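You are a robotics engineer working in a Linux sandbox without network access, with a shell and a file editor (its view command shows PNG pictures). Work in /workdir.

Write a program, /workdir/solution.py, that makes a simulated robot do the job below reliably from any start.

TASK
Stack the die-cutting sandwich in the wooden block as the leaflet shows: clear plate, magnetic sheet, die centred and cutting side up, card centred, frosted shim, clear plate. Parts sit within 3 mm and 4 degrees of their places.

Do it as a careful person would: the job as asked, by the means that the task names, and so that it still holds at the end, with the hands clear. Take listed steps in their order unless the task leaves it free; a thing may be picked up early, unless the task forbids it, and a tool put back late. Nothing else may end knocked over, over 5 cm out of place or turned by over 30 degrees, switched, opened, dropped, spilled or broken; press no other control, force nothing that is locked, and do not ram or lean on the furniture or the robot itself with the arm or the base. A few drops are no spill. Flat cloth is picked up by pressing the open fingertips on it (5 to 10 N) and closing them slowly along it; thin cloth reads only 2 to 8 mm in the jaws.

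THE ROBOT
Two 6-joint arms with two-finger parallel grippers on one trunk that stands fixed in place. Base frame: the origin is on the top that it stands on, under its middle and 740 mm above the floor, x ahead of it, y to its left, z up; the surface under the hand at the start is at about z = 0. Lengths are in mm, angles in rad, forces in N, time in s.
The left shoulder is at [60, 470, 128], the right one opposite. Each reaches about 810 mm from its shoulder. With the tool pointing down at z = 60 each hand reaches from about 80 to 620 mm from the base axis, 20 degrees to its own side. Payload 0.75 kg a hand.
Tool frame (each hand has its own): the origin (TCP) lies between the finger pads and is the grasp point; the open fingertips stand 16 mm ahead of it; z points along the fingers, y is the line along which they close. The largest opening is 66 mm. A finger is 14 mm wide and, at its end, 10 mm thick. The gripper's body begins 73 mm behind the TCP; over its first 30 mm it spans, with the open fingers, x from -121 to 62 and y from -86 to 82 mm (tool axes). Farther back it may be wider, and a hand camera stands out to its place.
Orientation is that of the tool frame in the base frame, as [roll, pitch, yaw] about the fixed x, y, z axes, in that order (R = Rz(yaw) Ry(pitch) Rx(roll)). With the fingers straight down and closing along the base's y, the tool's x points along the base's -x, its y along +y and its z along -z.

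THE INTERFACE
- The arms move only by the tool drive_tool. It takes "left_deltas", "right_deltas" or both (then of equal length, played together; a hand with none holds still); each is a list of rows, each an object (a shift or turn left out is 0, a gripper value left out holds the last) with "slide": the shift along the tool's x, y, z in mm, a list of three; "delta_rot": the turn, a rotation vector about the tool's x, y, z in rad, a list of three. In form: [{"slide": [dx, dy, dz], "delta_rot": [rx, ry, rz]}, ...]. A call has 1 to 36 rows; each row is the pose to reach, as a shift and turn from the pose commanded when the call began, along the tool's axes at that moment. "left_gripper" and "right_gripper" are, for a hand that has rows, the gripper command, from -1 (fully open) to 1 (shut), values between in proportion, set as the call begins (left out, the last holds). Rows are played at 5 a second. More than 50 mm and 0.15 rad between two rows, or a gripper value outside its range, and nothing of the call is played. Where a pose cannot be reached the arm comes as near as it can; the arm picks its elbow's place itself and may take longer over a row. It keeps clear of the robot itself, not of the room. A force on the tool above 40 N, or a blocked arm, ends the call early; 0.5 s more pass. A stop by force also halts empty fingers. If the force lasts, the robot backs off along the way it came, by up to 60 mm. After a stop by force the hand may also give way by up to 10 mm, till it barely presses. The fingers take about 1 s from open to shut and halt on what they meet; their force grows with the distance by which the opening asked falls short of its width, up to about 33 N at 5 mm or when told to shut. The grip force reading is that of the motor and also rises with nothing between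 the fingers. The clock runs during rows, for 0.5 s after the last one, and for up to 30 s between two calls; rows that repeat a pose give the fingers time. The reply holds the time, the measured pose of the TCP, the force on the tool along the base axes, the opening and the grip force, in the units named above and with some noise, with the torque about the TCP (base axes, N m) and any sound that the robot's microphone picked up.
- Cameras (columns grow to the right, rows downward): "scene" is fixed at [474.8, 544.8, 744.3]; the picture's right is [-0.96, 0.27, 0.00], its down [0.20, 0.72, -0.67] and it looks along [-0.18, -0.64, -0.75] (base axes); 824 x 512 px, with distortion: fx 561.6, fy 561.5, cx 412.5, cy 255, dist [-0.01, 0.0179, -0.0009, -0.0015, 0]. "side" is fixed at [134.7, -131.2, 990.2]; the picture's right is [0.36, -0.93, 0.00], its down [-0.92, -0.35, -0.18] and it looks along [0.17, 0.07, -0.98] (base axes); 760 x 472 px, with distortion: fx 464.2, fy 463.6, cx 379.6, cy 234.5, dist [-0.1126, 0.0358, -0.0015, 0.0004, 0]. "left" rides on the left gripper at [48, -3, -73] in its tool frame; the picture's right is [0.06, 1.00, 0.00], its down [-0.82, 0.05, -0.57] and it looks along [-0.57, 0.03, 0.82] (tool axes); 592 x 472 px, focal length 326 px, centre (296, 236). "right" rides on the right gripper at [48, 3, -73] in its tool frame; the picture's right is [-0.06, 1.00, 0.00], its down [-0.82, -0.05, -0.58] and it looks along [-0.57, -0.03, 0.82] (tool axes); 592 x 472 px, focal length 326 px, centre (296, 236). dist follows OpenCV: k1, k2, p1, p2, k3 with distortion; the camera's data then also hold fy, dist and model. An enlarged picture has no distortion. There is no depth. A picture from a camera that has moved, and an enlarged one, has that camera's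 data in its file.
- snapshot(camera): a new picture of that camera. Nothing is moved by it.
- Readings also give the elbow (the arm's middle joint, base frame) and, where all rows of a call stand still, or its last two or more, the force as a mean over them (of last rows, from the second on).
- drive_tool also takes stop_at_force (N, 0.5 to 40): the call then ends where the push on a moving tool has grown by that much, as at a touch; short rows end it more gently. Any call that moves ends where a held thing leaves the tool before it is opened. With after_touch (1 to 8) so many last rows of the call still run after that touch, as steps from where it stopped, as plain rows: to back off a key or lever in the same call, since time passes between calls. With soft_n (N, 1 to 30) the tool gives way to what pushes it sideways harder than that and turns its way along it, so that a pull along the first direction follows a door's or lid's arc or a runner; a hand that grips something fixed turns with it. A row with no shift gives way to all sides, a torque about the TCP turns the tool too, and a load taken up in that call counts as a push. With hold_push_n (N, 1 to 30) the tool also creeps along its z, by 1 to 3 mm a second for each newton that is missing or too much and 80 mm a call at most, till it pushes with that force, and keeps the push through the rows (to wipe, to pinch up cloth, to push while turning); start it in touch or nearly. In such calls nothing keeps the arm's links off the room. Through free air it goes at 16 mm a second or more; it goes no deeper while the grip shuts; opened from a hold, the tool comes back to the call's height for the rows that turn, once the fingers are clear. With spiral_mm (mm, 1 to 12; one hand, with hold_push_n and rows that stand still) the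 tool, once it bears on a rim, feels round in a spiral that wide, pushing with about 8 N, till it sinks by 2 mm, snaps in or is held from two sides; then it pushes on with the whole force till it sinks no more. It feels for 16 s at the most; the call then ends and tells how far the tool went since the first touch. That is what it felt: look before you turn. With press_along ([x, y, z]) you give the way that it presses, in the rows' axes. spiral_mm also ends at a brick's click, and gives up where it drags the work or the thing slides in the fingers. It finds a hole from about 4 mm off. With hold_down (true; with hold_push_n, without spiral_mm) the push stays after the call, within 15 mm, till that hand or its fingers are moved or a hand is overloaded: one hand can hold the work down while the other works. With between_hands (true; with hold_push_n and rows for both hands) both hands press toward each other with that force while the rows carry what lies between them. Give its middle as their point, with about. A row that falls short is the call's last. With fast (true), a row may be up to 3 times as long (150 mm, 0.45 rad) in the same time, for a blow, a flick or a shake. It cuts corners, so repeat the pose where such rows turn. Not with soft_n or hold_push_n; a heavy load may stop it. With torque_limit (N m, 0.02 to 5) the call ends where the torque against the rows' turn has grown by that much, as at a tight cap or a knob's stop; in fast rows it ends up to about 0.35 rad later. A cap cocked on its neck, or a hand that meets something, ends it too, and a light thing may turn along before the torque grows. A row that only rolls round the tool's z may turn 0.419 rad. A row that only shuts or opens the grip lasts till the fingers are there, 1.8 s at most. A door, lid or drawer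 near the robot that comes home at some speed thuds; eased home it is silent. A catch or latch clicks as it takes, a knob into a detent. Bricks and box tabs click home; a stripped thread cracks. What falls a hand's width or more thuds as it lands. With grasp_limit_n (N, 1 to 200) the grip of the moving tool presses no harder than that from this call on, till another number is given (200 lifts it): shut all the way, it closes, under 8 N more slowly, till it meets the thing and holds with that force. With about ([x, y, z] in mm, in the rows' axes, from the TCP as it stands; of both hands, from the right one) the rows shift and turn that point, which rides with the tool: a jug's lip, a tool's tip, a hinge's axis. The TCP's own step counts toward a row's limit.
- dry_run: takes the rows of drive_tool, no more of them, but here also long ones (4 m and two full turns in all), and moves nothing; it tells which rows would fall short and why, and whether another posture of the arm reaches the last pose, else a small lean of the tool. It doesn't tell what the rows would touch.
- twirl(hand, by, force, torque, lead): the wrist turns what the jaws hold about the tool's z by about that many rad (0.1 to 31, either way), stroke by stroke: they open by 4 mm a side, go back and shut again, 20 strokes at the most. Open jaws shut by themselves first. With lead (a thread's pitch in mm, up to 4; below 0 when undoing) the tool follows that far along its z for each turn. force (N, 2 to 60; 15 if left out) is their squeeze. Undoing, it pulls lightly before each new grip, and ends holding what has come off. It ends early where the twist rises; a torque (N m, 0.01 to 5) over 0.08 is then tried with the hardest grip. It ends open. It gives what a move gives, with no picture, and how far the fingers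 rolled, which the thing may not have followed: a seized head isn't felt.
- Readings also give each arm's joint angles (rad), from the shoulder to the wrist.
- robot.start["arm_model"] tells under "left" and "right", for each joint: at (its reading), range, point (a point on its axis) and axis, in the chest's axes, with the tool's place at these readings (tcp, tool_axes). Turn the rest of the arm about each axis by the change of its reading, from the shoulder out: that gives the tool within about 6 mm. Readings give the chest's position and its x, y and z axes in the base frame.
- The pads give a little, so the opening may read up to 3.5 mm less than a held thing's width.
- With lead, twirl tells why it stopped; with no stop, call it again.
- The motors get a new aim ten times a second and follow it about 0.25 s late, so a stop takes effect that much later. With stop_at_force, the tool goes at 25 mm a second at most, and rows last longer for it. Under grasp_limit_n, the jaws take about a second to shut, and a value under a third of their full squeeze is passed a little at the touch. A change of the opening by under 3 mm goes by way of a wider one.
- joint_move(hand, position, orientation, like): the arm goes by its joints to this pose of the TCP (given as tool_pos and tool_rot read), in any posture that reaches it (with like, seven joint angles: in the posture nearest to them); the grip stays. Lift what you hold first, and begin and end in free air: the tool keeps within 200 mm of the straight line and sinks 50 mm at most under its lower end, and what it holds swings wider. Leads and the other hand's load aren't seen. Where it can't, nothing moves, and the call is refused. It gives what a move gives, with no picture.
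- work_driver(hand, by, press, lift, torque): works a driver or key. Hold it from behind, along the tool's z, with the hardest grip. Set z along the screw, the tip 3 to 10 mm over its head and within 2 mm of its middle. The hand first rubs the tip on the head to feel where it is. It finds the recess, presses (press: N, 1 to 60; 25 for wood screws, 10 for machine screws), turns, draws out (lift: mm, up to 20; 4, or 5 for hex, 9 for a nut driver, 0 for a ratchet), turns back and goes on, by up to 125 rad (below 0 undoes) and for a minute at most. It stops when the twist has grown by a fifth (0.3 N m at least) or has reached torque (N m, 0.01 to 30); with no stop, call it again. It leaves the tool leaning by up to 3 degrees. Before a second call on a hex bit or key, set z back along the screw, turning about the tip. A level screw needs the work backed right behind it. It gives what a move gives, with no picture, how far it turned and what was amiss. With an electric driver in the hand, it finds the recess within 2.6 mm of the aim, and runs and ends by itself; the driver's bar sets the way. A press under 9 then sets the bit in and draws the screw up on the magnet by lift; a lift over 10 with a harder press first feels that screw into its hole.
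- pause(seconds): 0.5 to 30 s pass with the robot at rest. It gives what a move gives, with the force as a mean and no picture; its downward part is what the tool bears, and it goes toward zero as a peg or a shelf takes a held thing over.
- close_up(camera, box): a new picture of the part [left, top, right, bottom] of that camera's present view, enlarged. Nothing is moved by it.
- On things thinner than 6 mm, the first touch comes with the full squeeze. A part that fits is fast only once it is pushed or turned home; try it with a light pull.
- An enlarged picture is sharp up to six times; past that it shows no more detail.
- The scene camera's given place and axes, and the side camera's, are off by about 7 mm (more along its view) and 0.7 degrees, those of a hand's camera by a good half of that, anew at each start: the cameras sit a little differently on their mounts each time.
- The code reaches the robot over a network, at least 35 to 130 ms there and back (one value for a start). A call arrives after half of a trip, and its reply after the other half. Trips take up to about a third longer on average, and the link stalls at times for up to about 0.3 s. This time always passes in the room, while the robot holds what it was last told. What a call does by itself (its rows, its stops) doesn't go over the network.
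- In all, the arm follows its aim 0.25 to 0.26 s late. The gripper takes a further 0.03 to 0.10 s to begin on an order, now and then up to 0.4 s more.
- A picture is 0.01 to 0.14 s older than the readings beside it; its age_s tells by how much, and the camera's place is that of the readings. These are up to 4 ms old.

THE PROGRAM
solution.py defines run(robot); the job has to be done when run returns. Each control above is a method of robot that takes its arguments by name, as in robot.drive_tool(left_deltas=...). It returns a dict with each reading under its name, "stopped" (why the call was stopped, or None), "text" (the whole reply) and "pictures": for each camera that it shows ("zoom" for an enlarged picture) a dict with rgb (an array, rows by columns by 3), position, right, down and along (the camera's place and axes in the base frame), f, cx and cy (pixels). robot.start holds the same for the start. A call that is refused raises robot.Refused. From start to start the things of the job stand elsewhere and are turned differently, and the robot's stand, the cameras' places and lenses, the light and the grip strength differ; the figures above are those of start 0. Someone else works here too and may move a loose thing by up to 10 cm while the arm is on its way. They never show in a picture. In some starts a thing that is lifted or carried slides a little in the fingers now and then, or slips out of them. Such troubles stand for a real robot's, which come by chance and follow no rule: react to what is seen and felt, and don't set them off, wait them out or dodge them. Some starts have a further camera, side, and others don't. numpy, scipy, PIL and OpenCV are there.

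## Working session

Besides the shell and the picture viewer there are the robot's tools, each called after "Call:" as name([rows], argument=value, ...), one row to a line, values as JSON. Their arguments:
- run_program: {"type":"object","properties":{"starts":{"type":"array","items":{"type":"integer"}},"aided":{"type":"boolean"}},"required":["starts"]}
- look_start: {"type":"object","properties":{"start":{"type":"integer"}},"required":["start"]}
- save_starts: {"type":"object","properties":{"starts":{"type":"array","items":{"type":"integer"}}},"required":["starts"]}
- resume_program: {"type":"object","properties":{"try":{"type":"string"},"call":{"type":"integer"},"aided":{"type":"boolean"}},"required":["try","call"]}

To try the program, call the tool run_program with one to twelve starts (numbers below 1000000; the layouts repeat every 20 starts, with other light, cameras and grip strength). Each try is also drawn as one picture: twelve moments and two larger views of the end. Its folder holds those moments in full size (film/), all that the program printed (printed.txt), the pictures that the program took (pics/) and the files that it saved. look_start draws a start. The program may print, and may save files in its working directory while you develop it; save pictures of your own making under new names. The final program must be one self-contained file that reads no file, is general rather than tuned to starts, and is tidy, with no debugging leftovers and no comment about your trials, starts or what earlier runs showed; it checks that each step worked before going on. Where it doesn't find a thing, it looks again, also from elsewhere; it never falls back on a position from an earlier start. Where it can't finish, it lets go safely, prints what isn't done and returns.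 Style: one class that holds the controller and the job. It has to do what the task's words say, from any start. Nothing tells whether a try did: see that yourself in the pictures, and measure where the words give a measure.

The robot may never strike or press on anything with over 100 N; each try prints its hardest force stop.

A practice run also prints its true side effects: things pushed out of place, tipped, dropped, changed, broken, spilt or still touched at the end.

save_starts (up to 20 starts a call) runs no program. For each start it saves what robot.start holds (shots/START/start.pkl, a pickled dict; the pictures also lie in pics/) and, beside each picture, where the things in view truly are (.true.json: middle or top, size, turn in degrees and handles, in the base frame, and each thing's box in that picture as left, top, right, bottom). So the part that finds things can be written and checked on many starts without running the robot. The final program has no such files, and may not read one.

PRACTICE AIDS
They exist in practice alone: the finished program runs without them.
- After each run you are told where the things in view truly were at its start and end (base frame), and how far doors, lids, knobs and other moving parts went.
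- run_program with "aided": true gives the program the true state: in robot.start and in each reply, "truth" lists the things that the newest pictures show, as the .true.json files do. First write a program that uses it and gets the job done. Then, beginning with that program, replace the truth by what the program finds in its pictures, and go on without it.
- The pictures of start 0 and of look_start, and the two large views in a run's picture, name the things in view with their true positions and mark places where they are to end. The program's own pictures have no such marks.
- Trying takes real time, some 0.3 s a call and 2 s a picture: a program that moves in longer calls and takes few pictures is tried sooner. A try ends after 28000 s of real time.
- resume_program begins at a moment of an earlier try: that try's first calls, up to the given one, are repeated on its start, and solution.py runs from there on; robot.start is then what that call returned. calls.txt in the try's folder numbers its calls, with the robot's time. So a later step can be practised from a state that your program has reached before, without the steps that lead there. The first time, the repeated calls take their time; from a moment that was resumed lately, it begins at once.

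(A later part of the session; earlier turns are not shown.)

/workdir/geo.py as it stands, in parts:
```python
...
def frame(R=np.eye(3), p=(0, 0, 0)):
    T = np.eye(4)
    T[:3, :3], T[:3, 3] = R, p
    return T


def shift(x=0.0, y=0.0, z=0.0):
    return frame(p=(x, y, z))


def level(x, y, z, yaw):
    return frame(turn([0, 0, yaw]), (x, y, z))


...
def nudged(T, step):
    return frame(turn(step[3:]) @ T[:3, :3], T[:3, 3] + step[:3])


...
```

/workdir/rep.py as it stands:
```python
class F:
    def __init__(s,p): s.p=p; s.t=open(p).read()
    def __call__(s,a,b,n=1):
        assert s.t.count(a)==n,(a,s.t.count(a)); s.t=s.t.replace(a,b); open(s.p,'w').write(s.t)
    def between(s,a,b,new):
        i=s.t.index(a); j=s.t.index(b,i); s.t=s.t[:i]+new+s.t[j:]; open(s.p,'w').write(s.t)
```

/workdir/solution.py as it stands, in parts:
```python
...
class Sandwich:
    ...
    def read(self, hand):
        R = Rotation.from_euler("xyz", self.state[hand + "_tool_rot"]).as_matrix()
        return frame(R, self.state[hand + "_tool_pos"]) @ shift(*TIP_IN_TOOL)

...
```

```bash
cd /workdir && sed -n 245,306p tail.py; grep -nE "OFFSET|FOUND|TROUBLE|gate|block again|plan |DRAG" runs/067_start717/trace.txt | cut -c1-170 | head -120
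```

```text
    def plan(self, name, target):
        """The cost, hand, grip, spare opening and depth with which the part is best taken to go to the target."""
        kind, options = kind_of(name), []
        spins = np.radians(np.arange(15, 180, 30) if kind == "die" else (0,))
        alongs = np.arange(-0.8, 0.81, 0.1) * SIZE[kind][0] / 2 if kind != "die" else (0,)
        for hand, along, lean, spin in itertools.product(HANDS, alongs, np.radians(np.arange(-20, 41, 5)), spins):
            grip = grip_on(along, lean, spin)
            pose = self.facing(hand, self.poses[name], grip)
            roll = np.arctan2((pose @ grip)[2, 1], -(pose @ grip)[2, 2])
            grip = grip @ frame(turn([roll, 0, 0])) @ shift(z=SIZE[kind][1] / 2 * abs(np.sin(roll)))
            tips = [pose @ grip, self.facing(hand, target, grip) @ grip]
            stretches = np.array([self.stretch(hand, shift(z=20) @ tip) for tip in tips])
            cost = (np.maximum(stretches - (545, 520), 0) ** 2).sum() / 400 + 3 * np.maximum(stretches - 585, 0).sum()
            cost += sum(17 * np.arccos(min(1, -tip[2, 2])) ** 2 + 0.26 * (1 + self.outward(hand, tip) @ tip[:3, 0]) ** 2 for tip in tips)
            cost += (along / 15) ** 2 + 0.7 * (hand != self.hand) + 4 * (kind == "die" and abs(np.cos(spin)) > 0.3)
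            options += [(cost + 8 * (opening < 12), hand, grip, opening, tips) for opening in (12, 7) if abs(roll) < 0.38]
        best = (np.inf, None, None, None, 0.0)
        for cost, hand, grip, opening, (taking, setting) in sorted(options, key=lambda option: option[0]):
            if cost >= best[0]:
                break
            room = self.clearance(name, taking, opening, opening / 3)
            if room > -0.6 and self.clearance(name, shift(z=2.5 + grip[2, 3].clip(None, 0) * -2) @ setting, 7) > 0:
                depth = np.clip(room - 1, 0, GRIP_DEPTH[name])
                askew = min((grip[0, 3] / 10) ** 2 + (grip[0, 2] / 0.04) ** 2 + (grip[1, 2] / 0.04) ** 2, 20)
                cost = cost + askew * (room < 1.3) + 1.5 * max(5 - depth, 0)
                best = min(best, (cost, hand, grip, opening, depth), key=lambda option: option[0])
        if best[1]:
            self.note("plan", name, best[0], best[1], best[2][:3, 3], np.degrees(np.arcsin(best[2][:2, 2])), np.degrees(yaw_of(best[2])), best[3], best[4])
        return best

    def pick(self, name, grip, opening):
        """Take the part by its long edges, as deep as there is room for, and note its pose in the tip frame."""
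        hand, kind = self.hand, kind_of(name)
        pose = self.facing(hand, self.poses[name], grip)
        self.hover(name, pose @ grip, SIZE[kind][1] + opening)
        pose, share = fit(self.look(hand), kind, pose, (4, 4, 0, 0, 0, 0.02), self.solids(name, opaque=True))
        self.note("hover", name, pose[:3, 3], share)
        if share < 0.25:
            raise RuntimeError(f"the {name} is no longer where it was")
        room = max(self.clearance(name, pose @ grip, opening, 1.5), 0)
        sink, squeezes = room - 1 if room > 1.3 else room + 1, (SQUEEZE,)
        self.unsure, self.just_seen, self.taken_from[name], self.poses[name] = [name], set(), pose, pose
        if self.on_block(pose):  # neither press on the stack, which would tip it, nor squeeze the layers below
            sink, squeezes = max(room - 2.6, -0.3 * SIZE[kind][2]), (LIGHT_SQUEEZE, SQUEEZE)
            self.doubt_stack(pose)
        self.glide(hand, shift(z=-min(sink, GRIP_DEPTH[name])) @ pose @ grip)
        self.settle(hand)
        self.note("depth", name, twist(self.tip(hand), pose @ grip)[2], room)
        self.held, self.hold = name, inverse(self.tip(hand)) @ pose
        for squeeze in squeezes:
            self.set_jaws(hand, 0, rows=8, grasp_limit_n=squeeze)
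            self.hold = inverse(self.tip(hand)) @ pose
            self.hold[1, 3] = 0
            self.note("shut", name, self.gap(hand), self.state[hand + "_gripper_force"], twist(grip, inverse(self.hold))[:3], room)
            if not self.holding():
                raise RuntimeError(f"the fingers missed the {name}")

    def way_out(self, name):
        """The shortest slide that leaves the part flat on the mat with room for the fingers, or else the longest."""
        kind, pose, solids = kind_of(name), self.poses[name], self.solids(name)
        length, width, _ = SIZE[kind]
6:17 plan lower plate 1.27 right [-0.    0.    0.85] [10.  0.] 180.0 12 7.0
10:50 plan lower plate 1.85 right [-7.6   0.    0.85] [10.  0.] 180.0 12 7.0
13:54 plan lower plate 1.85 right [-7.6   0.    0.85] [10.  0.] 180.0 12 7.0
60:95 gate lower plate [-0.09  1.58  0.38] [-0.24 -0.4  -0.01]
91:115 gate lower plate [0.77 0.38 0.52] [-0.78 -0.21 -0.03]
99:122 OFFSET lower plate [-0.39  0.49  0.    0.    0.    0.08] True
100:122 plan magnet 1.89 right [-7.6   0.    0.85] [10.  0.] 180.0 12 7.0
103:126 plan magnet 1.89 right [-7.6   0.    0.85] [10.  0.] 180.0 12 7.0
145:164 gate magnet [0.77 1.31 0.88] [ 0.11 -0.53  0.11]
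170:181 gate magnet [-0.11 -0.19  0.73] [-0.24 -0.19 -0.26]
178:188 OFFSET magnet [-0.35  0.57  0.    0.    0.    0.1 ] True
179:188 plan die 0.83 left [0. 0. 0.] [0. 0.] -105.0 12 5.5
182:200 plan die 0.15 left [0. 0. 0.] [0. 0.] -105.0 12 5.5
211:240 block again [-0.26  0.32  0.    0.    0.    0.  ] 0.88
236:265 gate die [ 0.43 -1.18  0.99] [-0.27 -0.25  0.09]
247:274 OFFSET die [-3.4  -1.53  0.    0.    0.   -1.08] False
248:274 plan die 7.61 left [0. 0. 0.] [0. 0.] -105.0 12 0.0
293:307 gate die [-0.4  -1.8   0.69] [-0.2  -0.34  0.53]
304:TROUBLE the left arm was stopped: stopped in row 16 (left hand): the held thing left the tool; the commanded pose is now the measured one
312:324 OFFSET die [-45.99  10.79  -0.     0.     0.   -80.45] False
313:324 FOUND die #38-39 [-85, 66, 31] 20 0 TRUE ([-85, 65, 31], 20, 0)
314:324 plan die 7.56 left [0. 0. 0.] [0. 0.] -105.0 12 0.0
315:324 plan die 9.9 left [0. 0. 0.] [0. 0.] -105.0 12 0.0
318:330 OFFSET magnet [-0.37  0.42  0.    0.    0.    0.1 ] True
319:330 plan die 7.56 left [0. 0. 0.] [0. 0.] -105.0 12 0.0
320:330 plan die 9.9 left [0. 0. 0.] [0. 0.] -105.0 12 0.0
360:373 plan die 0.14 left [0. 0. 0.] [0. 0.] -105.0 12 5.5
363:376 OFFSET magnet [ 0.55  0.69  0.    0.    0.   -0.14] True
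364:376 plan die 0.14 left [0. 0. 0.] [0. 0.] -105.0 12 5.5
389:410 block again [-0.14  0.04  0.    0.    0.    0.  ] 0.93
413:432 gate die [-0.61  0.37 -0.26] [ 0.08 -0.1   0.15]
420:440 OFFSET die [-0.14 -2.5   0.    0.    0.    0.14] False
421:440 plan die 7.63 left [0. 0. 0.] [0. 0.] -105.0 12 0.0
469:474 gate die [ 0.77 -0.83 -0.05] [-0.46 -0.33 -0.55]
477:483 OFFSET die [-3.73 -1.46  0.    0.    0.    0.56] False
478:483 plan die 7.63 left [0. 0. 0.] [0. 0.] -105.0 12 0.0
479:483 plan die 9.97 left [0. 0. 0.] [0. 0.] -105.0 12 0.0
482:486 OFFSET magnet [-0.34  0.35  0.    0.    0.    0.2 ] True
483:486 plan die 7.64 left [0. 0. 0.] [0. 0.] -105.0 12 0.0
530:519 gate die [ 0.73 -1.59  0.11] [-0.5  -0.53 -0.19]
559:537 gate die [-0.9   0.06  0.26] [-0.24 -0.23 -0.24]
572:546 OFFSET die [ 1.91 -0.93 -1.32  0.    0.    0.23] True
573:546 plan card 3.78 right [-11.4    0.     0.85] [10.  0.] 180.0 12 6.5
576:548 OFFSET magnet [0.33 0.08 0.59 0.   0.   0.54] True
577:548 plan card 3.78 right [-11.4    0.     0.85] [10.  0.] 180.0 12 6.5
580:560 plan card 3.01 right [-11.4    0.     0.85] [10.  0.] 180.0 12 6.5
621:594 gate card [-1.02  0.38  1.22] [3.06 0.21 0.25]
641:621 OFFSET card [ 6.87  2.45  0.45  0.02  0.16 -0.71] False
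642:621 FOUND card #75-76 [-93, 29, 33] -79 0 TRUE ([-93, 28, 33], -78, 0)
643:621 plan card 4.01 right [-7.6  -0.    1.26] [15.   -0.02] 180.0 12 4.98
695:681 OFFSET die [ 1.71 -2.03  0.68 -1.63 -0.64 -1.04] True
696:681 FOUND die #81-82 [-89, 25, 32] -79 2 TRUE ([-89, 23, 31], -79, 0)
697:681 plan die 5.03 left [0.02 0.03 0.04] [2.32 4.55] -105.0 12 2.68
730:TROUBLE the left arm was stopped: stopped in row 12 (left hand): the held thing left the tool; the commanded pose is now the measured one
738:728 FOUND die #85-86 [91, 64, 7] 71 18 TRUE ([91, 65, 8], 71, 19)
739:728 plan magnet 11.54 right [-0.    0.    0.43] [5. 0.] 180.0 12 0.89
749:770 OFFSET magnet [ 0.44 -0.02  0.02  0.47 -0.09  0.06] True
750:770 FOUND magnet #87-89 [-91, 24, 30] -78 0 TRUE ([-90, 23, 30], -78, 0)
751:770 plan magnet 1.98 right [-7.58 -0.    0.2 ] [ 5.   -0.47] 180.0 12 4.17
794:852 FOUND magnet #93-95 [55, -210, 11] 90 0 TRUE ([56, -210, 12], -89, 0)
795:852 plan lower plate 10.38 left [-0.  0.  0.] [0. 0.] 180.0 12 3.51
796:852 plan lower plate 9.97 right [-0.    0.    0.43] [5. 0.] 180.0 12 3.51
804:908 FOUND lower plate #96-97 [-91, 23, 22] -78 38 TRUE ([-76, 210, 10], -90, 0)
```

```bash
cd /workdir && cat head.py arms.py
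```

```text
STACK = ("lower plate", "magnet", "die", "card", "shim", "upper plate")
SEAT = dict(zip(STACK, (26, 29, 30, 32, 33, 34)))
GRIP_DEPTH = dict(zip(STACK, (7.0, 7.0, 5.5, 6.5, 7.0, 6.0)))
SQUEEZE = 20
LIGHT_SQUEEZE = 4
RELEASE_GAP = 3.0
CARRY_HEIGHT = 64.0
WRIST_TO_TIP = 216.0
PATIENCE = 260
HALF_TURN = level(0, 0, 0, np.pi)


def kind_of(name):
    return name.split()[-1]


def offset(pose, place):
    """Shift and turn, along a place's own axes, from it to the pose of a symmetric thing."""
    pose = inverse(place) @ pose
    return twist(np.eye(4), pose if pose[0, 0] > 0 else pose @ HALF_TURN)


def near(pose, place, across, up=np.inf, tilt=np.inf):
    off = offset(pose, place)
    return np.hypot(*off[:2]) < across and abs(off[2]) < up and np.hypot(*off[3:5]) < tilt


def grip_on(along, lean, spin):
    """The tip frame in a part's frame, with the fingertips' lowest corners level with its underside."""
    return frame(turn([0, 0, spin]) @ turn([0, -lean, 0]) @ DOWN, (along, 0, 4.9 * abs(np.sin(lean))))


def hand_points(width, opening):
    """Points on the underside of the hand (tip frame), with the jaws anywhere from this width to so much wider."""
    fingers = [(x, side * (width / 2 + y), -up) for up in (0, 4, 9, 16, 26, 40) for side in (-1, 1)
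               for x in np.linspace(-4.9 - 0.364 * up, 4.9 + 0.2 * up, 3) for y in np.linspace(0, opening / 2 + 1.9 + 0.437 * up, 4)]
    return np.vstack([fingers, np.mgrid[-121:62:20j, -86:86:20j, -79:-78].reshape(3, -1).T])


class Sandwich:
    def __init__(self, robot):
        self.robot = robot
        self.state = robot.start
        self.first = robot.start["pictures"]
        self.model = robot.start["arm_model"]
        self.chest = np.array(robot.start["chest position"], float)
        self.base = shift(z=-2 * MAT_HALF[2])
        self.bias = {h: np.zeros(6) for h in HANDS}
        self.aim = {h: self.rest_aim(h) for h in HANDS}
        self.error = {h: np.zeros(6) for h in HANDS}
        self.nominal = {h: inverse(self.read(h)) @ camera_frame(self.first[h]) for h in HANDS}
        self.mount, self.swing_middle, self.parked, self.anchored = {}, {}, set(), set()
        self.poses, self.homes, self.taken_from = {}, {}, {}
        self.placings = dict.fromkeys(STACK, 0)
        self.doubted, self.just_seen, self.unsure = set(), set(), []
        self.shaken, self.patience = False, PATIENCE
        self.hand = self.held = self.hold = None

    def note(self, *words):
        pass

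    # The arms

    def read(self, hand):
        R = Rotation.from_euler("xyz", self.state[hand + "_tool_rot"]).as_matrix()
        return frame(R, self.state[hand + "_tool_pos"]) @ shift(*TIP_IN_TOOL)

    def tip(self, hand):
        return nudged(self.base @ self.read(hand), self.error[hand])

    def to_base(self, hand, goal):
        return inverse(self.base) @ nudged(goal, -self.error[hand])

    def gap(self, hand):
        return self.state[hand + "_finger_gap"]

    def shoulder(self, hand):
        return self.chest + self.model[hand]["point"][1]

    def stretch(self, hand, goal):
        """Distance from the shoulder to the wrist with the tip at the goal."""
        return np.linalg.norm(carry(inverse(self.base) @ goal, (0, 0, -WRIST_TO_TIP)) - self.shoulder(hand))

    def outward(self, hand, pose):
        return unit((pose[:3, 3] - carry(self.base, self.shoulder(hand))) * (1, 1, 0))

    def facing(self, hand, pose, grip=frame(DOWN)):
        """The same pose of a symmetric thing, so turned that a hand with this grip faces away from the shoulder."""
        return pose if self.outward(hand, pose) @ (pose @ grip)[:3, 0] < 0 else pose @ HALF_TURN

    def jacobian(self, hand):
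        model, angles = self.model[hand], self.state[hand + "_joint angles"]
        T, tip, columns = frame(p=self.chest), self.read(hand)[:3, 3], []
        for i in JOINTS:
            axis, point = unit(np.array(model["axis"][i])), np.array(model["point"][i])
            now = T[:3, :3] @ axis
            columns.append(np.r_[np.cross(now, tip - carry(T, point)), now])
            R = turn(axis * (angles[i] - model["at"][i]))
            T = T @ frame(R, point - R @ point)
        return np.array(columns).T

    def lag(self, hand):
        """How far each joint's command is ahead of the joint."""
        return np.linalg.solve(self.jacobian(hand), twist(self.read(hand), self.aim[hand]))

    def friction(self, hand):
        """The middle and half width of the band of lags in which each joint sticks."""
        out = np.linalg.norm((self.read(hand)[:3, 3] - self.shoulder(hand))[:2])
        middle, band = np.array([(0, -0.048 * out, -5, 0, -3, 0), (5.5, 4 + 0.024 * out, 9.5, 4, 3, 5.5)]) / 1000
        return middle + self.bias[hand], band

    def rest_aim(self, hand):
        """The command under which the arm would rest where it is."""
        return nudged(self.read(hand), self.jacobian(hand) @ self.friction(hand)[0])

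    def drive(self, hand, aims, **options):
        """Play poses of the tip frame (base frame) as rows."""
        way = twist(self.aim[hand], aims[0])
        count = int(max(np.linalg.norm(way[:3]) / 25, np.linalg.norm(way[3:]) / 0.1)) + 1
        aims = [nudged(self.aim[hand], way * k / count) for k in range(1, count)] + aims
        tool = shift(*TIP_IN_TOOL)
        steps = [tool @ inverse(self.aim[hand]) @ aim @ inverse(tool) for aim in aims]
        rows = [{"slide": T[:3, 3].tolist(), "delta_rot": Rotation.from_matrix(T[:3, :3]).as_rotvec().tolist()} for T in steps]
        self.state = self.robot.drive_tool(**{hand + "_deltas": rows}, **options)
        self.aim[hand] = aims[-1]
        self.parked.discard(hand)
        if self.state["stopped"]:
            self.aim[hand] = self.read(hand)
            self.bias[hand] -= self.friction(hand)[0]  # a stopped arm is held where it is, sag included
            raise RuntimeError(f"the {hand} arm was stopped: {self.state['stopped']}")

    def travel(self, hand, goal, stride=40.0, **options):
        """Go straight to the goal through free air, to within about a centimetre."""
        start, goal = self.aim[hand], self.to_base(hand, goal)
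        bearings = [np.arctan2(*(T[:3, 3] - self.shoulder(hand))[1::-1]) for T in (start, goal)]
        wrists = [wrap(yaw_of(T) - np.pi - bearing) for T, bearing in zip((start, goal), bearings)]
        swing = wrap(bearings[1] - bearings[0]) + wrists[1] - wrists[0]
        out = np.linalg.norm((goal[:3, 3] - self.shoulder(hand))[:2])
        sag = out * (5e-5 * out - self.bias[hand][1])
        way = twist(start, frame(turn([0, 0, -swing]) @ goal[:3, :3], goal[:3, 3] + (0, 0, sag)))
        strides = max(np.linalg.norm(way[:3]) / stride, (abs(swing) + np.linalg.norm(way[3:])) / 0.14)
        count = int(min(35, 2 + 1.5 * strides))
        eased = [t * t * (3 - 2 * t) for t in np.arange(1, count + 1) / count]
        self.drive(hand, [nudged(nudged(start, way * t), np.r_[0, 0, 0, 0, 0, swing * t]) for t in eased], **options)

    def align(self, hand, goal, within=1.0, tries=6):
        """Settle over a place with every joint's friction taken up the way that a descent from there will move it."""
        J, (middle, band) = self.jacobian(hand), self.friction(hand)
        sense = np.sign(np.linalg.solve(J, np.r_[0, 0, -1, 0, 0, 0] + 2e-5 * J @ (1, 0, 0, 1, 0, 1)))
        sense[:3] = 1
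        lag = middle + sense * band
        for k in range(tries):
            J = self.jacobian(hand)
            aim = nudged(self.to_base(hand, goal), J @ lag)
            self.drive(hand, [nudged(aim, -J @ (sense * band * back)) for back in (2.8, 2.8, 2.8, 1.4, 0.7, 0.3, 0, 0)])
            off = twist(self.tip(hand), goal)
            if off[2] < -22:
                raise RuntimeError(f"something is in the {hand} hand's way")
            lag = lag + (0.7 if k else 1.0) * np.linalg.solve(J, off)
            self.note("align", k, off[:3], np.degrees(off[3:]), self.lag(hand) * 1000)
            if np.max(np.abs(off) / (1.2, 1.2, 3, 0.007, 0.007, 0.005)) < within * (1 + 0.15 * k):
                break
        self.bias[hand] += 0.5 * np.clip(lag - middle - sense * band, -0.01, 0.01)
        self.swing_middle[hand] = self.lag(hand)[0] - band[0]

    def glide(self, hand, goal, stop=0.0):
        """Descend in steps that turn no loaded joint back, till the goal is stop below or the hand is held up."""
        owed, stuck = 0.0, 0
        for _ in range(24):
            J, here, band = self.jacobian(hand), self.read(hand)[:3, 3], self.friction(hand)[1]
            off = self.to_base(hand, goal)[:3, 3] - here
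            left = -off[2] - stop
            self.note("glide", off, np.degrees(twist(self.tip(hand), goal)[3:]), self.lag(hand) * 1000)
            if left < 0.4:
                return
            drop = min(left, np.clip(0.5 * left, 1.3, 5.0))
            out, arm = unit((here - self.shoulder(hand)) * (1, 1, 0)), np.linalg.norm(J[:3, 0])
            sinking, reaching = (np.linalg.solve(J, np.r_[way, 0, 0, 0]) for way in ((0, 0, -drop), out))
            least = max(-0.8 * sinking[1] / reaching[1], -0.08 * sinking[2] / reaching[2], 0) if reaching[1] < 0 \
                else max(0.8 * sinking[1] / reaching[1], 0.05 * drop)
            radial = np.clip(0.7 * off @ out, -least, -0.8 * sinking[2] / reaching[2])
            swing = off @ J[:3, 0] / arm ** 2
            lead = np.sign(swing) * band[0] * (0.8 + 0.15 * stuck) + 0.7 * swing if abs(swing * arm) > 0.35 else 0.0
            sideways = J[:, 0] * (self.swing_middle[hand] + lead - self.lag(hand)[0])
            step = np.r_[(0, 0, -drop) + radial * out, 0, 0, 0] + sideways
            self.drive(hand, [nudged(self.aim[hand], step * t) for t in (0.5, 1)])
            went = self.read(hand)[:3, 3] - here
            stuck = min(stuck + 1, 4) if lead and abs(went @ J[:3, 0]) < 0.15 * arm else 0
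            owed = max(0.0, owed + drop + went[2])
            if owed > (4.5 if left < 2 else 9):
                return

    def settle(self, hand):
        """End a descent by easing the shoulder, which would otherwise creep on."""
        self.drive(hand, [nudged(self.aim[hand], -0.5 * self.jacobian(hand)[:, 1] * self.friction(hand)[1][1])])
        self.note("settle", self.tip(hand)[:3, 3])

    def rise(self, hand, height, **options):
        """Go straight up after a descent, with the joints' friction turned round first."""
        J, (_, band) = self.jacobian(hand), self.friction(hand)
        lifting = np.linalg.solve(J, np.r_[0, 0, 1, 0, 0, 0])
        slack = J @ (band * (0, -1.2, -1.1, 0, 1.3 * np.sign(lifting[4]), 0))
        here = self.tip(hand)
        way = twist(self.read(hand), self.to_base(hand, self.in_reach(hand, shift(z=height) @ here)))
        count = int(5 + height / 12)
        shares = np.arange(1, count + 1) / count
        aims = [nudged(self.aim[hand], slack * min(1, count * t / 2) + way * t * t) for t in shares]
        self.drive(hand, aims, **options)
        self.note("rise", self.tip(hand)[:3, 3], self.gap(hand))

    def jaws(self, hand, gap, **options):
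        return {hand + "_gripper": float(np.clip(1 - 2 * gap / FULL_GAP, -1, 1)), **options}

    def set_jaws(self, hand, gap, rows=5, **options):
        self.drive(hand, [self.aim[hand]] * rows, **self.jaws(hand, gap, **options))
        self.note("jaws", self.tip(hand)[:3, 3])

    def park(self, hand):
        if hand not in self.parked:
            goal = self.base @ frame(DOWN, self.shoulder(hand) * (1, 1.04, 0) + (150, 0, 250))
            here = self.tip(hand)
            if here[2, 3] < 110:
                self.travel(hand, self.in_reach(hand, shift(z=120 - here[2, 3]) @ here))
            self.travel(hand, goal)
            self.parked.add(hand)

    def in_reach(self, hand, goal):
        return shift(*self.outward(hand, goal) * 1.1 * min(0.0, 580 - self.stretch(hand, goal))) @ goal

    def use(self, hand):
        for other in set(HANDS) - {hand}:
            self.park(other)
        self.hand = hand

    # The cameras

    def look(self, hand, detail=None):
        """A picture by the hand's camera, and an enlarged one round a point. The grid tells where the hand truly is."""
        pic = self.robot.snapshot(camera=hand)["pictures"][hand]
        pics = [pic]
        guess = self.tip(hand) @ self.mount[hand]
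        if detail is not None:
            size = np.array(pic["rgb"].shape[1::-1])
            corner = np.clip(pixels(pic, carry(inverse(guess), detail)) - size / 6, 0, size * 2 / 3)
            box = np.r_[corner, corner + size / 3].astype(int).tolist()
            pics.append(self.robot.close_up(camera=hand, box=box)["pictures"]["zoom"])
        camera = camera_on_grid(pic, guess)
        if camera is not None:
            self.error[hand] = twist(self.base @ self.read(hand), camera @ inverse(self.mount[hand]))
        for each in pics:
            each.update(pose=self.tip(hand) @ self.mount[hand] @ inverse(camera_frame(pic)) @ camera_frame(each),
                        whole=pic["rgb"], sure=camera is not None, gap=self.gap(hand), mount=self.mount[hand])
        return pics

    def calibrate(self, hand):
        """Find how the camera sits on the hand from where it sees the fingers."""
        pic = self.first[hand]
        for gap in (56, 46, FULL_GAP, None):
            self.mount[hand] = camera_on_hand(pic, self.nominal[hand], self.gap(hand))
            if self.mount[hand] is not None:
                return
            if gap is None:
                raise RuntimeError(f"the {hand} camera doesn't show the fingers clearly")
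            self.set_jaws(hand, gap)
            pic = self.robot.snapshot(camera=hand)["pictures"][hand]

    def find_mat(self):
        """Take the mat's middle and axes, as the scene camera shows them, for the frame that the job is done in."""
        height, width = self.first["scene"]["rgb"].shape[:2]
        for hand in (None, *HANDS):
            if hand:
                self.park(hand)
            pic = self.robot.close_up(camera="scene", box=[0, 0, width, height])["pictures"]["zoom"]
            mat = mat_pose({**pic, "pose": self.base @ camera_frame(pic)}, carry(self.base, (300, 0, 0)))
            if mat is not None:
                self.base = inverse(mat) @ self.base
                return
        raise LookupError("the mat isn't in sight")

    def overview(self, hand):
        """A picture from over the hand's end of the mat. The mat's outline tells which squares of the grid are seen."""
        self.use(hand)
        side = 1 if hand == "left" else -1
        for height in (190, 170, 130, 100):
            vantage = self.in_reach(hand, level(0, 290 * side, height, -side * np.pi / 2) @ frame(DOWN))
            self.travel(hand, vantage, **self.jaws(hand, FULL_GAP))
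            pic = self.look(hand)[0]
            if pic["sure"]:
                repeat = grid_repeat(pic)
                step = self.error[hand][:2] + repeat[:2]
                self.note("anchor", hand, self.error[hand][:2], repeat)
                for other in self.anchored:
                    self.error[other][:2] -= step
                self.base, self.error[hand][:2], pic["pose"] = shift(*step) @ self.base, 0, shift(*repeat) @ pic["pose"]
                self.anchored.add(hand)
                if np.linalg.norm(twist(self.tip(hand), vantage)[:2]) < 45:
                    return pic
        raise LookupError(f"the {hand} camera doesn't show the mat's grid")
```

```bash
cd /workdir && sed -n 1,75p geo.py; grep -nE "guide|recognise" runs/067_start717/trace.txt | cut -c1-150 | awk '{print}' | sed -n 1,80p | cut -d: -f2- | tail -45
```

```text
import functools
import itertools

import cv2
import numpy as np
from scipy.optimize import linprog
from scipy.signal import fftconvolve
from scipy.spatial.transform import Rotation

HANDS = ("left", "right")
JOINTS = [0, 1, 3, 4, 5, 6]
DOWN = np.diag([-1.0, 1.0, -1.0])
TIP_IN_TOOL = (3.0, 0.0, 16.0)
FULL_GAP = 66.0
MAT_COLOUR = np.array([70, 125, 92])
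FINGER_OUTLINE = np.array([[10.9, 15.0, -30], [4.9, 1.9, 0], [4.9, -0.15, 0], [-4.9, -0.15, 0], [-23.1, 5.0, -50]])


def turn(w):
    return Rotation.from_rotvec(w).as_matrix()


def frame(R=np.eye(3), p=(0, 0, 0)):
    T = np.eye(4)
    T[:3, :3], T[:3, 3] = R, p
    return T


def shift(x=0.0, y=0.0, z=0.0):
    return frame(p=(x, y, z))


def level(x, y, z, yaw):
    return frame(turn([0, 0, yaw]), (x, y, z))


def inverse(T):
    return frame(T[:3, :3].T, -T[:3, :3].T @ T[:3, 3])


def carry(T, points):
    return np.asarray(points) @ T[:3, :3].T + T[:3, 3]


def yaw_of(T):
    return np.arctan2(T[1, 0], T[0, 0])


def wrap(angle, period=2 * np.pi):
    return (angle + period / 2) % period - period / 2


def unit(v):
    return v / np.maximum(np.linalg.norm(v, axis=-1, keepdims=True), 1e-9)


def twist(A, B):
    """Shift and turn, along the common axes, that lead from pose A to pose B."""
    return np.r_[B[:3, 3] - A[:3, 3], Rotation.from_matrix(B[:3, :3] @ A[:3, :3].T).as_rotvec()]


def nudged(T, step):
    return frame(turn(step[3:]) @ T[:3, :3], T[:3, 3] + step[:3])


def ramp(value, none, full):
    return np.clip((value - none) / (full - none), 0, 1)


def camera_frame(pic):
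    u, _, vt = np.linalg.svd(np.c_[pic["right"], pic["down"], pic["along"]])
    return frame(u @ vt, pic["position"])


def pixels(pic, points):
103 guide block [ 0.46 -1.04  0.    0.    0.    0.01] 0.94
111 guide block [-0.05  0.19  0.    0.    0.   -0.  ] 0.87
122 recognise lower plate [-87.02  18.88  26.  ] [  0.     0.   -80.01] 0.96
126 recognise magnet [  55.04 -209.74    8.  ] [ 0.    0.   89.97] 1.0
154 guide block [ 0.18 -0.36  0.    0.    0.    0.  ] 0.96
158 guide block [-0.01  0.11  0.    0.    0.    0.  ] 0.94
170 guide block [-0.23 -0.65  0.    0.    0.    0.  ] 0.98
174 guide block [-0.05  0.13  0.    0.    0.   -0.  ] 0.96
188 recognise magnet [-87.34  18.34  29.  ] [  0.    0.  -79.9] 0.98
200 recognise die [75.03 60.13  8.  ] [  0.     0.   -89.83] 1.2
234 guide magnet [ 0.28 -0.45  0.    0.    0.   -0.  ] 0.57
256 guide magnet [ 0.26 -0.32  0.    0.    0.   -0.  ] 0.56
260 guide magnet [-0.   -0.13  0.    0.    0.   -0.  ] 0.67
274 recognise die [-88.95  21.53  30.  ] [  0.     0.   -81.03] 1.07
297 guide magnet [-0.32 -0.32  0.    0.    0.    0.  ] 0.7
302 guide magnet [ 0.04 -0.05  0.    0.    0.    0.  ] 0.56
311 guide magnet [-0.1   0.51  0.    0.    0.    0.  ] 0.61
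319 recognise die [-84.87  65.59  30.  ] [ 0.    0.   19.71] 1.18
330 recognise magnet [-86.93  18.84  29.  ] [  0.     0.   -79.74] 0.97
373 recognise die [74.66 60.54  8.  ] [  0.     0.   -89.84] 1.2
376 recognise magnet [-87.79  18.31  29.  ] [  0.     0.   -79.34] 0.98
404 guide magnet [ 0.15 -0.01  0.    0.    0.   -0.  ] 0.59
421 guide magnet [ 0.17 -0.1   0.    0.    0.   -0.  ] 0.7
426 guide magnet [-0.04 -0.01  0.    0.    0.    0.  ] 0.55
440 recognise die [-91.03  18.36  30.  ] [  0.     0.   -79.06] 1.07
464 guide magnet [-0.    1.45  0.    0.    0.    0.  ] 0.95
469 guide magnet [-0.01  0.01  0.    0.    0.    0.  ] 0.97
483 recognise die [-90.7   22.26  30.  ] [  0.     0.   -78.64] 1.07
486 recognise magnet [-88.27  19.27  29.  ] [  0.   0. -79.] 1.0
510 guide magnet [ 0.53  2.01  0.    0.    0.   -0.01] 0.89
514 guide magnet [-0.05 -0.01  0.    0.    0.   -0.  ] 1.0
528 guide magnet [-0.64  1.68  0.    0.    0.   -0.  ] 0.78
532 guide magnet [-0.04  0.14  0.    0.    0.    0.  ] 0.84
546 recognise die [-89.04  20.35  28.64] [  0.     0.   -79.21] 1.01
548 recognise magnet [-88.33  22.1   29.6 ] [  0.     0.   -78.91] 0.98
560 recognise card [ 75.06 -44.86   8.  ] [ 0.    0.   89.92] 1.0
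586 guide block [ 0.14 -0.46  0.    0.    0.    0.  ] 0.98
590 guide block [ 0.4  -0.85  0.    0.    0.    0.  ] 0.18
602 recognise card [-92.9   29.37  32.  ] [  0.     0.   -78.72] 1.0
669 recognise card [ 74.28 -46.04   8.  ] [  0.    0.  -89.8] 1.0
674 recognise die [-89.56  27.54  26.5 ] [  0.     0.   -78.96] 0.99
723 recognise die [82.32 55.15  8.  ] [ 0.    0.   82.61] -0.04
741 recognise magnet [-90.63  24.26  29.  ] [  0.     0.   -78.11] 0.96
822 recognise magnet [  54.16 -207.13    8.  ] [  0.     0.   -89.74] 0.0
866 recognise lower plate [-90.6   19.79  34.45] [ -4.42  -5.46 -76.91] 0.31
```

```bash
cd /workdir && python - <<'E'
import numpy as np
from geo import *
for inv in (inverse, np.linalg.inv):
    b = level(-87, 18, 0, -1.39); m = b @ shift(z=29)
    out=[]
    for k in range(40):
        pose = nudged(m, np.r_[0.3, 0.2, 0, 0, 0, 0.003])
        nb = pose @ inv(m) @ b
        m = nb @ inv(b) @ m; b = nb
        if k in (10, 20, 22, 24, 26, 39): out.append(float(np.abs(b[:3,:3].T @ b[:3,:3]-np.eye(3)).max()))
    print(out)
E
python - <<'E'
import sys; sys.path.insert(0,'/workdir')
import os; os.chdir('/workdir')
from rep import F
r=F('geo.py')
r('''    return frame(T[:3, :3].T, -T[:3, :3].T @ T[:3, 3])
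''','''    return np.linalg.inv(T)
''')
E
grep -n "inverse" geo.py vis.py | head -30; python mkfinal.py; diff final_v2.py solution.py
```

```text
[1.0544466411133158e-09, 0.001959870308868905, 0.03458978376703925, 0.46814708041464936, 0.9999293203698679, 1.0]
[2.4424906541753444e-15, 5.10702591327572e-15, 5.10702591327572e-15, 5.773159728050814e-15, 6.328271240363392e-15, 9.880984919163893e-15]
geo.py:37:def inverse(T):
geo.py:194:        T = inverse(nudged(nominal, step))
vis.py:35:    start, way = carry(inverse(pose), start), way @ pose[:3, :3] + 1e-9
vis.py:83:    seen = carry(inverse(pic["pose"]), points)
vis.py:90:        rim = carry(inverse(pic["mount"]), (FINGER_OUTLINE + (0, pic["gap"] / 2, 0)) * (1, side, 1))
vis.py:140:    return band_passed(sample(tones(pic), pixels(pic, carry(inverse(pic["pose"]) @ pose, places))))
vis.py:212:            view = inverse(pic["pose"]) @ T
vis.py:213:            points, runs = outline(kind, inverse(view)[:3, 3])
vis.py:219:            shifted = (inverse(pic["pose"]) @ placed(step + 1e-4 * e) for e in np.eye(6)[free])
vis.py:268:    return sample(tones(pic), pixels(pic, carry(inverse(pic["pose"]), places))), seen, places
vis.py:333:    light, red, _ = sample(tones(pic), pixels(pic, carry(inverse(pic["pose"]), points))[None])[0].T
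vis.py:373:            uv, ahead = np.split(pixels(pic, carry(inverse(pic["pose"]), places)) - (pic["cx"], pic["cy"]), 2, axis=1)
vis.py:424:    if (inverse(seat) @ pic["pose"])[0, 3] > 0:
vis.py:427:    profile = sample(tones(pic), pixels(pic, carry(inverse(pic["pose"]), places))).mean(1)

1538 lines
46c46
<     return frame(T[:3, :3].T, -T[:3, :3].T @ T[:3, 3])
---
>     return np.linalg.inv(T)
339c339
<         usual = mat_colour(pic.get("whole", pic["rgb"]))
---
>         pic["mat"] = mat_colour(pic.get("whole", pic["rgb"]))
341c341
<         r, g, b = cv2.split(np.log((soft + 3) / np.float32(usual + 3)))
---
>         r, g, b = cv2.split(np.log((soft + 3) / np.float32(pic["mat"] + 3)))
430c430,431
<         inner, outer = inner[..., 0], outer[..., 0]
---
>         glare = max(np.log(pic["mat"][1] / 145), 0)  # in an overexposed picture nothing is much lighter than the mat
>         inner, outer = inner[..., 0] + glare, outer[..., 0] + glare
570a572,579
> def on_risers(pic, pose):
>     """How much, from 0 to 1, wood shows through a clear plate where its two risers would be."""
>     points = carry(pose, [(end + x, y, 0) for end in (-45, 45) for x in range(-8, 9, 2) for y in range(-12, 13, 6)])
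>     light, red, _ = sample(tones(pic), pixels(pic, carry(inverse(pic["pose"]), points))[None])[0].T
>     wood = ramp(red, 0.3, 0.5) * ramp(light, -0.3, 0) * in_sight(pic, points)
>     return wood.reshape(2, 9, 5).mean(2).max(1).min()
> 
> 
963c972,974
<         options, found = [option for pic in pics for option in search(pic, kind, np.zeros(2), 340, z)], []
---
>         found, raised = [], kind == "plate" and z == RISER
>         options = [(score + 0.5 * raised * on_risers(pic, pose), pose)
>                    for pic in pics for score, pose in search(pic, kind, np.zeros(2), 340, z)]
970c981
<         """Find everything roughly."""
---
>         """Find everything roughly, the plainest things first. Nothing lies on anything else yet."""
975,976c986,989
<         for kind in SIZE:
<             found = self.sightings(pics, kind, 0 if kind == "block" else RISER)
---
>         taken = []
>         for kind in ("block", "magnet", "die", "card", "shim", "plate"):
>             found = [pose for pose in self.sightings(pics, kind, 0 if kind == "block" else RISER)
>                      if heights(taken, carry(pose, outline(kind, (0, 0, 1000))[0]), -8).max() < 0]
982a996
>                 taken += boxes(kind, self.poses[kind])
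1173c1187
<         if name not in self.taken_from and near(pose, self.homes[name], 15, 1):
---
>         if name not in self.taken_from and near(pose, self.homes[name], np.inf, 1, 0.04):
1294a1309
>         self.patience -= 6
1331c1346
<             slid = fit(pics[:1], kind, believed, (10, 1, 8, 0.05, 0.15, 0.03))[0]
---
>             slid = fit(pics[:1], kind, believed, (10, 1, 8, 0.02, 0.15, 0.03))[0]
1333c1348
<             if met > share + 0.25:
---
>             if met > share + 0.25 and abs(slid[:3, 2] @ tip[:3, 1]) < 0.04:  # between flat pads it stays square
```

```bash
cd /workdir && cp solution.py final_v3.py && awk 'length>120' solution.py | wc -l; grep -nE "TROUBLE|note\(|open\(|truth" solution.py; python -c "import ast;ast.parse(open('solution.py').read())"
```

```text
0
```

Call:
run_program(starts=[900,901,902,903,904,905,906,907,908,909])

```text
start 900: the program ran to its end; ended at 458 s after 286 calls; force stops 0; side effects: none; picture: runs/068_start900/film.png
truly, at the start (base frame, mm): lay-up block middle [299.0, -49.0, 31.0], turned -13.0 degrees; narrow cutting plate middle [288.0, 178.0, 19.0], turned -89.0 degrees; narrow magnetic sheet middle [424.0, -240.0, 18.0], turned -89.0 degrees; snowflake die middle [440.0, 31.0, 18.0], turned -89.0 degrees; card panel middle [442.0, -74.0, 18.0], turned -89.0 degrees; narrow frosted shim middle [418.0, 180.0, 18.0], turned -89.0 degrees; narrow cutting plate middle [294.0, -241.0, 19.0], turned -89.0 degrees; green project board middle [366.0, -30.0, 9.0], turned -89.0 degrees; sandwich leaflet middle [638.0, -42.0, 133.0], turned -89.0 degrees
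truly, at the end (base frame, mm): lay-up block middle [298.0, -51.0, 31.0], turned -13.0 degrees; narrow cutting plate middle [298.0, -51.0, 46.0], turned -13.0 degrees; narrow magnetic sheet middle [299.0, -51.0, 39.0], turned 167.0 degrees; snowflake die middle [298.0, -49.0, 41.0], turned 166.0 degrees; card panel middle [296.0, -50.0, 43.0], turned 166.0 degrees; narrow frosted shim middle [299.0, -51.0, 44.0], turned -13.0 degrees; narrow cutting plate middle [298.0, -51.0, 37.0], turned 167.0 degrees

start 901: the program ran to its end; ended at 437 s after 263 calls; force stops 0; side effects: none; picture: runs/068_start901/film.png
truly, at the start (base frame, mm): lay-up block middle [166.0, 103.0, 31.0], turned -26.0 degrees; narrow cutting plate middle [185.0, 295.0, 19.0], turned -95.0 degrees; narrow magnetic sheet middle [278.0, -135.0, 18.0], turned -95.0 degrees; snowflake die middle [322.0, 132.0, 18.0], turned -95.0 degrees; card panel middle [312.0, 28.0, 18.0], turned -95.0 degrees; narrow frosted shim middle [315.0, 283.0, 18.0], turned -95.0 degrees; narrow cutting plate middle [149.0, -124.0, 19.0], turned -95.0 degrees; green project board middle [242.0, 79.0, 9.0], turned -95.0 degrees; sandwich leaflet middle [539.0, 180.0, 133.0], turned -91.0 degrees
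truly, at the end (base frame, mm): lay-up block middle [166.0, 102.0, 31.0], turned -26.0 degrees; narrow cutting plate middle [166.0, 102.0, 45.0], turned -26.0 degrees; narrow magnetic sheet middle [167.0, 102.0, 39.0], turned -26.0 degrees; snowflake die middle [168.0, 103.0, 40.0], turned 155.0 degrees; card panel middle [166.0, 103.0, 42.0], turned -26.0 degrees; narrow frosted shim middle [167.0, 102.0, 43.0], turned -26.0 degrees; narrow cutting plate middle [167.0, 102.0, 37.0], turned -26.0 degrees

start 902: the program ran to its end; ended at 375 s after 245 calls; force stops 0; side effects: none; picture: runs/068_start902/film.png
truly, at the start (base frame, mm): lay-up block middle [181.0, -30.0, 31.0], turned 87.0 degrees; narrow cutting plate middle [140.0, 190.0, 19.0], turned -89.0 degrees; narrow magnetic sheet middle [274.0, -229.0, 18.0], turned -89.0 degrees; snowflake die middle [292.0, 41.0, 18.0], turned -89.0 degrees; card panel middle [293.0, -64.0, 18.0], turned -89.0 degrees; narrow frosted shim middle [270.0, 191.0, 18.0], turned -89.0 degrees; narrow cutting plate middle [144.0, -230.0, 19.0], turned -89.0 degrees; green project board middle [217.0, -19.0, 9.0], turned -89.0 degrees; sandwich leaflet middle [492.0, 0.0, 133.0], turned -91.0 degrees
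truly, at the end (base frame, mm): lay-up block middle [181.0, -30.0, 31.0], turned 87.0 degrees; narrow cutting plate middle [181.0, -30.0, 45.0], turned -93.0 degrees; narrow magnetic sheet middle [181.0, -29.0, 39.0], turned -93.0 degrees; snowflake die middle [181.0, -31.0, 40.0], turned -93.0 degrees; card panel middle [181.0, -30.0, 42.0], turned -92.0 degrees; narrow frosted shim middle [181.0, -29.0, 43.0], turned -93.0 degrees; narrow cutting plate middle [181.0, -29.0, 37.0], turned -93.0 degrees

start 903: the program ran to its end; ended at 444 s after 285 calls; force stops 0; side effects: none; picture: runs/068_start903/film.png
truly, at the start (base frame, mm): lay-up block middle [175.0, 16.0, 31.0], turned 93.0 degrees; narrow cutting plate middle [174.0, 250.0, 19.0], turned -88.0 degrees; narrow magnetic sheet middle [320.0, -165.0, 18.0], turned -88.0 degrees; snowflake die middle [330.0, 106.0, 18.0], turned -88.0 degrees; card panel middle [334.0, 1.0, 18.0], turned -88.0 degrees; narrow frosted shim middle [304.0, 255.0, 18.0], turned -88.0 degrees; narrow cutting plate middle [191.0, -170.0, 19.0], turned -88.0 degrees; sandwich leaflet middle [537.0, 70.0, 133.0], turned -90.0 degrees; green project board middle [257.0, 43.0, 9.0], turned -88.0 degrees
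truly, at the end (base frame, mm): lay-up block middle [176.0, 16.0, 31.0], turned 93.0 degrees; narrow cutting plate middle [175.0, 17.0, 45.0], turned -87.0 degrees; narrow magnetic sheet middle [175.0, 16.0, 39.0], turned -87.0 degrees; snowflake die middle [176.0, 15.0, 40.0], turned -87.0 degrees; card panel middle [175.0, 17.0, 42.0], turned -87.0 degrees; narrow frosted shim middle [175.0, 17.0, 43.0], turned -87.0 degrees; narrow cutting plate middle [176.0, 17.0, 37.0], turned -87.0 degrees

start 904: the program ran to its end; ended at 1521 s after 718 calls; force stops 0; side effects: none; picture: runs/068_start904/film.png
truly, at the start (base frame, mm): lay-up block middle [262.0, 98.0, 29.0], turned -19.0 degrees; narrow cutting plate middle [286.0, 271.0, 19.0], turned -92.0 degrees; narrow magnetic sheet middle [404.0, -152.0, 18.0], turned -92.0 degrees; snowflake die middle [432.0, 117.0, 18.0], turned -92.0 degrees; card panel middle [429.0, 12.0, 18.0], turned -92.0 degrees; narrow frosted shim middle [416.0, 267.0, 18.0], turned -92.0 degrees; narrow cutting plate middle [275.0, -149.0, 19.0], turned -92.0 degrees; green project board middle [355.0, 59.0, 9.0], turned -92.0 degrees; sandwich leaflet middle [641.0, 72.0, 133.0], turned -92.0 degrees
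truly, at the end (base frame, mm): lay-up block middle [254.0, 85.0, 29.0], turned -28.0 degrees; narrow cutting plate middle [254.0, 85.0, 44.0], turned -28.0 degrees; narrow magnetic sheet middle [254.0, 85.0, 38.0], turned -28.0 degrees; snowflake die middle [254.0, 86.0, 39.0], turned 153.0 degrees; card panel middle [253.0, 86.0, 41.0], turned -28.0 degrees; narrow frosted shim middle [253.0, 86.0, 42.0], turned -28.0 degrees; narrow cutting plate middle [254.0, 85.0, 35.0], turned -28.0 degrees
A step failed: the fingers missed the die
A step failed: the left arm was stopped: stopped in row 16 (left hand): the held thing left the tool; the commanded pose is now the measured one
A step failed: the left arm was stopped: stopped in row 9 (left hand): the held thing left the tool; the commanded pose is now the measured one

start 905: the program ran to its end; ended at 467 s after 312 calls; force stops 0; side effects: none; picture: runs/068_start905/film.png
truly, at the start (base frame, mm): lay-up block middle [202.0, 20.0, 31.0], turned -174.0 degrees; narrow cutting plate middle [197.0, 284.0, 19.0], turned -91.0 degrees; narrow magnetic sheet middle [322.0, -137.0, 18.0], turned -91.0 degrees; snowflake die middle [345.0, 132.0, 18.0], turned -91.0 degrees; card panel middle [344.0, 27.0, 18.0], turned -91.0 degrees; narrow frosted shim middle [327.0, 283.0, 18.0], turned -91.0 degrees; narrow cutting plate middle [192.0, -136.0, 19.0], turned -91.0 degrees; sandwich leaflet middle [537.0, 70.0, 133.0], turned -90.0 degrees; green project board middle [269.0, 73.0, 9.0], turned -91.0 degrees
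truly, at the end (base frame, mm): lay-up block middle [202.0, 19.0, 31.0], turned -174.0 degrees; narrow cutting plate middle [202.0, 19.0, 45.0], turned 6.0 degrees; narrow magnetic sheet middle [201.0, 19.0, 39.0], turned -174.0 degrees; snowflake die middle [202.0, 19.0, 40.0], turned -174.0 degrees; card panel middle [201.0, 20.0, 42.0], turned 6.0 degrees; narrow frosted shim middle [201.0, 19.0, 43.0], turned 6.0 degrees; narrow cutting plate middle [202.0, 18.0, 37.0], turned -174.0 degrees

start 906: the program ran to its end; ended at 387 s after 265 calls; force stops 0; side effects: none; picture: runs/068_start906/film.png
truly, at the start (base frame, mm): lay-up block middle [221.0, 56.0, 31.0], turned 78.0 degrees; narrow cutting plate middle [195.0, 280.0, 19.0], turned -90.0 degrees; narrow magnetic sheet middle [325.0, -140.0, 18.0], turned -90.0 degrees; snowflake die middle [345.0, 130.0, 18.0], turned -90.0 degrees; card panel middle [345.0, 25.0, 18.0], turned -90.0 degrees; narrow frosted shim middle [325.0, 280.0, 18.0], turned -90.0 degrees; narrow cutting plate middle [195.0, -140.0, 19.0], turned -90.0 degrees; sandwich leaflet middle [537.0, 70.0, 133.0], turned -90.0 degrees; green project board middle [270.0, 70.0, 9.0], turned -90.0 degrees
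truly, at the end (base frame, mm): lay-up block middle [221.0, 56.0, 31.0], turned 78.0 degrees; narrow cutting plate middle [221.0, 55.0, 45.0], turned -102.0 degrees; narrow magnetic sheet middle [221.0, 56.0, 39.0], turned -102.0 degrees; snowflake die middle [220.0, 57.0, 40.0], turned -102.0 degrees; card panel middle [221.0, 57.0, 42.0], turned -102.0 degrees; narrow frosted shim middle [221.0, 55.0, 43.0], turned -102.0 degrees; narrow cutting plate middle [221.0, 56.0, 37.0], turned -102.0 degrees

start 907: the program ran to its end; ended at 424 s after 258 calls; force stops 0; side effects: none; picture: runs/068_start907/film.png
truly, at the start (base frame, mm): lay-up block middle [221.0, 19.0, 31.0], turned -99.0 degrees; narrow cutting plate middle [182.0, 209.0, 19.0], turned -90.0 degrees; narrow magnetic sheet middle [316.0, -210.0, 18.0], turned -90.0 degrees; snowflake die middle [333.0, 60.0, 18.0], turned -90.0 degrees; card panel middle [334.0, -45.0, 18.0], turned -90.0 degrees; narrow frosted shim middle [312.0, 210.0, 18.0], turned -90.0 degrees; narrow cutting plate middle [186.0, -211.0, 19.0], turned -90.0 degrees; green project board middle [259.0, 0.0, 9.0], turned -90.0 degrees; sandwich leaflet middle [535.0, 11.0, 133.0], turned -87.0 degrees
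truly, at the end (base frame, mm): lay-up block middle [221.0, 21.0, 31.0], turned -99.0 degrees; narrow cutting plate middle [221.0, 21.0, 45.0], turned -99.0 degrees; narrow magnetic sheet middle [221.0, 20.0, 39.0], turned -99.0 degrees; card panel middle [221.0, 20.0, 42.0], turned -99.0 degrees; narrow frosted shim middle [221.0, 21.0, 43.0], turned -99.0 degrees; narrow cutting plate middle [221.0, 20.0, 37.0], turned -98.0 degrees

start 908: the program ran to its end; ended at 400 s after 267 calls; force stops 0; side effects: none; picture: runs/068_start908/film.png
truly, at the start (base frame, mm): lay-up block middle [200.0, 84.0, 31.0], turned 58.0 degrees; narrow cutting plate middle [195.0, 280.0, 19.0], turned -90.0 degrees; narrow magnetic sheet middle [325.0, -140.0, 18.0], turned -90.0 degrees; snowflake die middle [345.0, 130.0, 18.0], turned -90.0 degrees; card panel middle [345.0, 25.0, 18.0], turned -90.0 degrees; narrow frosted shim middle [325.0, 280.0, 18.0], turned -90.0 degrees; narrow cutting plate middle [195.0, -140.0, 19.0], turned -90.0 degrees; sandwich leaflet middle [542.0, 142.0, 133.0], turned -88.0 degrees; green project board middle [270.0, 70.0, 9.0], turned -90.0 degrees
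truly, at the end (base frame, mm): lay-up block middle [199.0, 82.0, 31.0], turned 57.0 degrees; narrow cutting plate middle [200.0, 81.0, 45.0], turned -123.0 degrees; narrow magnetic sheet middle [199.0, 81.0, 39.0], turned -123.0 degrees; snowflake die middle [198.0, 83.0, 40.0], turned -123.0 degrees; card panel middle [200.0, 82.0, 42.0], turned -123.0 degrees; narrow frosted shim middle [199.0, 81.0, 43.0], turned -123.0 degrees; narrow cutting plate middle [199.0, 81.0, 37.0], turned -123.0 degrees

start 909: the program ran to its end; ended at 457 s after 282 calls; force stops 0; side effects: none; picture: runs/068_start909/film.png
truly, at the start (base frame, mm): lay-up block middle [201.0, 49.0, 31.0], turned 171.0 degrees; narrow cutting plate middle [195.0, 280.0, 19.0], turned -90.0 degrees; narrow magnetic sheet middle [325.0, -140.0, 18.0], turned -90.0 degrees; snowflake die middle [345.0, 130.0, 18.0], turned -90.0 degrees; card panel middle [345.0, 25.0, 18.0], turned -90.0 degrees; narrow frosted shim middle [325.0, 280.0, 18.0], turned -90.0 degrees; narrow cutting plate middle [195.0, -140.0, 19.0], turned -90.0 degrees; sandwich leaflet middle [538.0, 56.0, 133.0], turned -89.0 degrees; green project board middle [270.0, 70.0, 9.0], turned -90.0 degrees
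truly, at the end (base frame, mm): lay-up block middle [201.0, 48.0, 31.0], turned 171.0 degrees; narrow cutting plate middle [200.0, 49.0, 45.0], turned -9.0 degrees; narrow magnetic sheet middle [201.0, 48.0, 39.0], turned 171.0 degrees; card panel middle [201.0, 48.0, 42.0], turned -9.0 degrees; narrow frosted shim middle [201.0, 49.0, 43.0], turned -9.0 degrees; narrow cutting plate middle [201.0, 49.0, 37.0], turned 171.0 degrees
```

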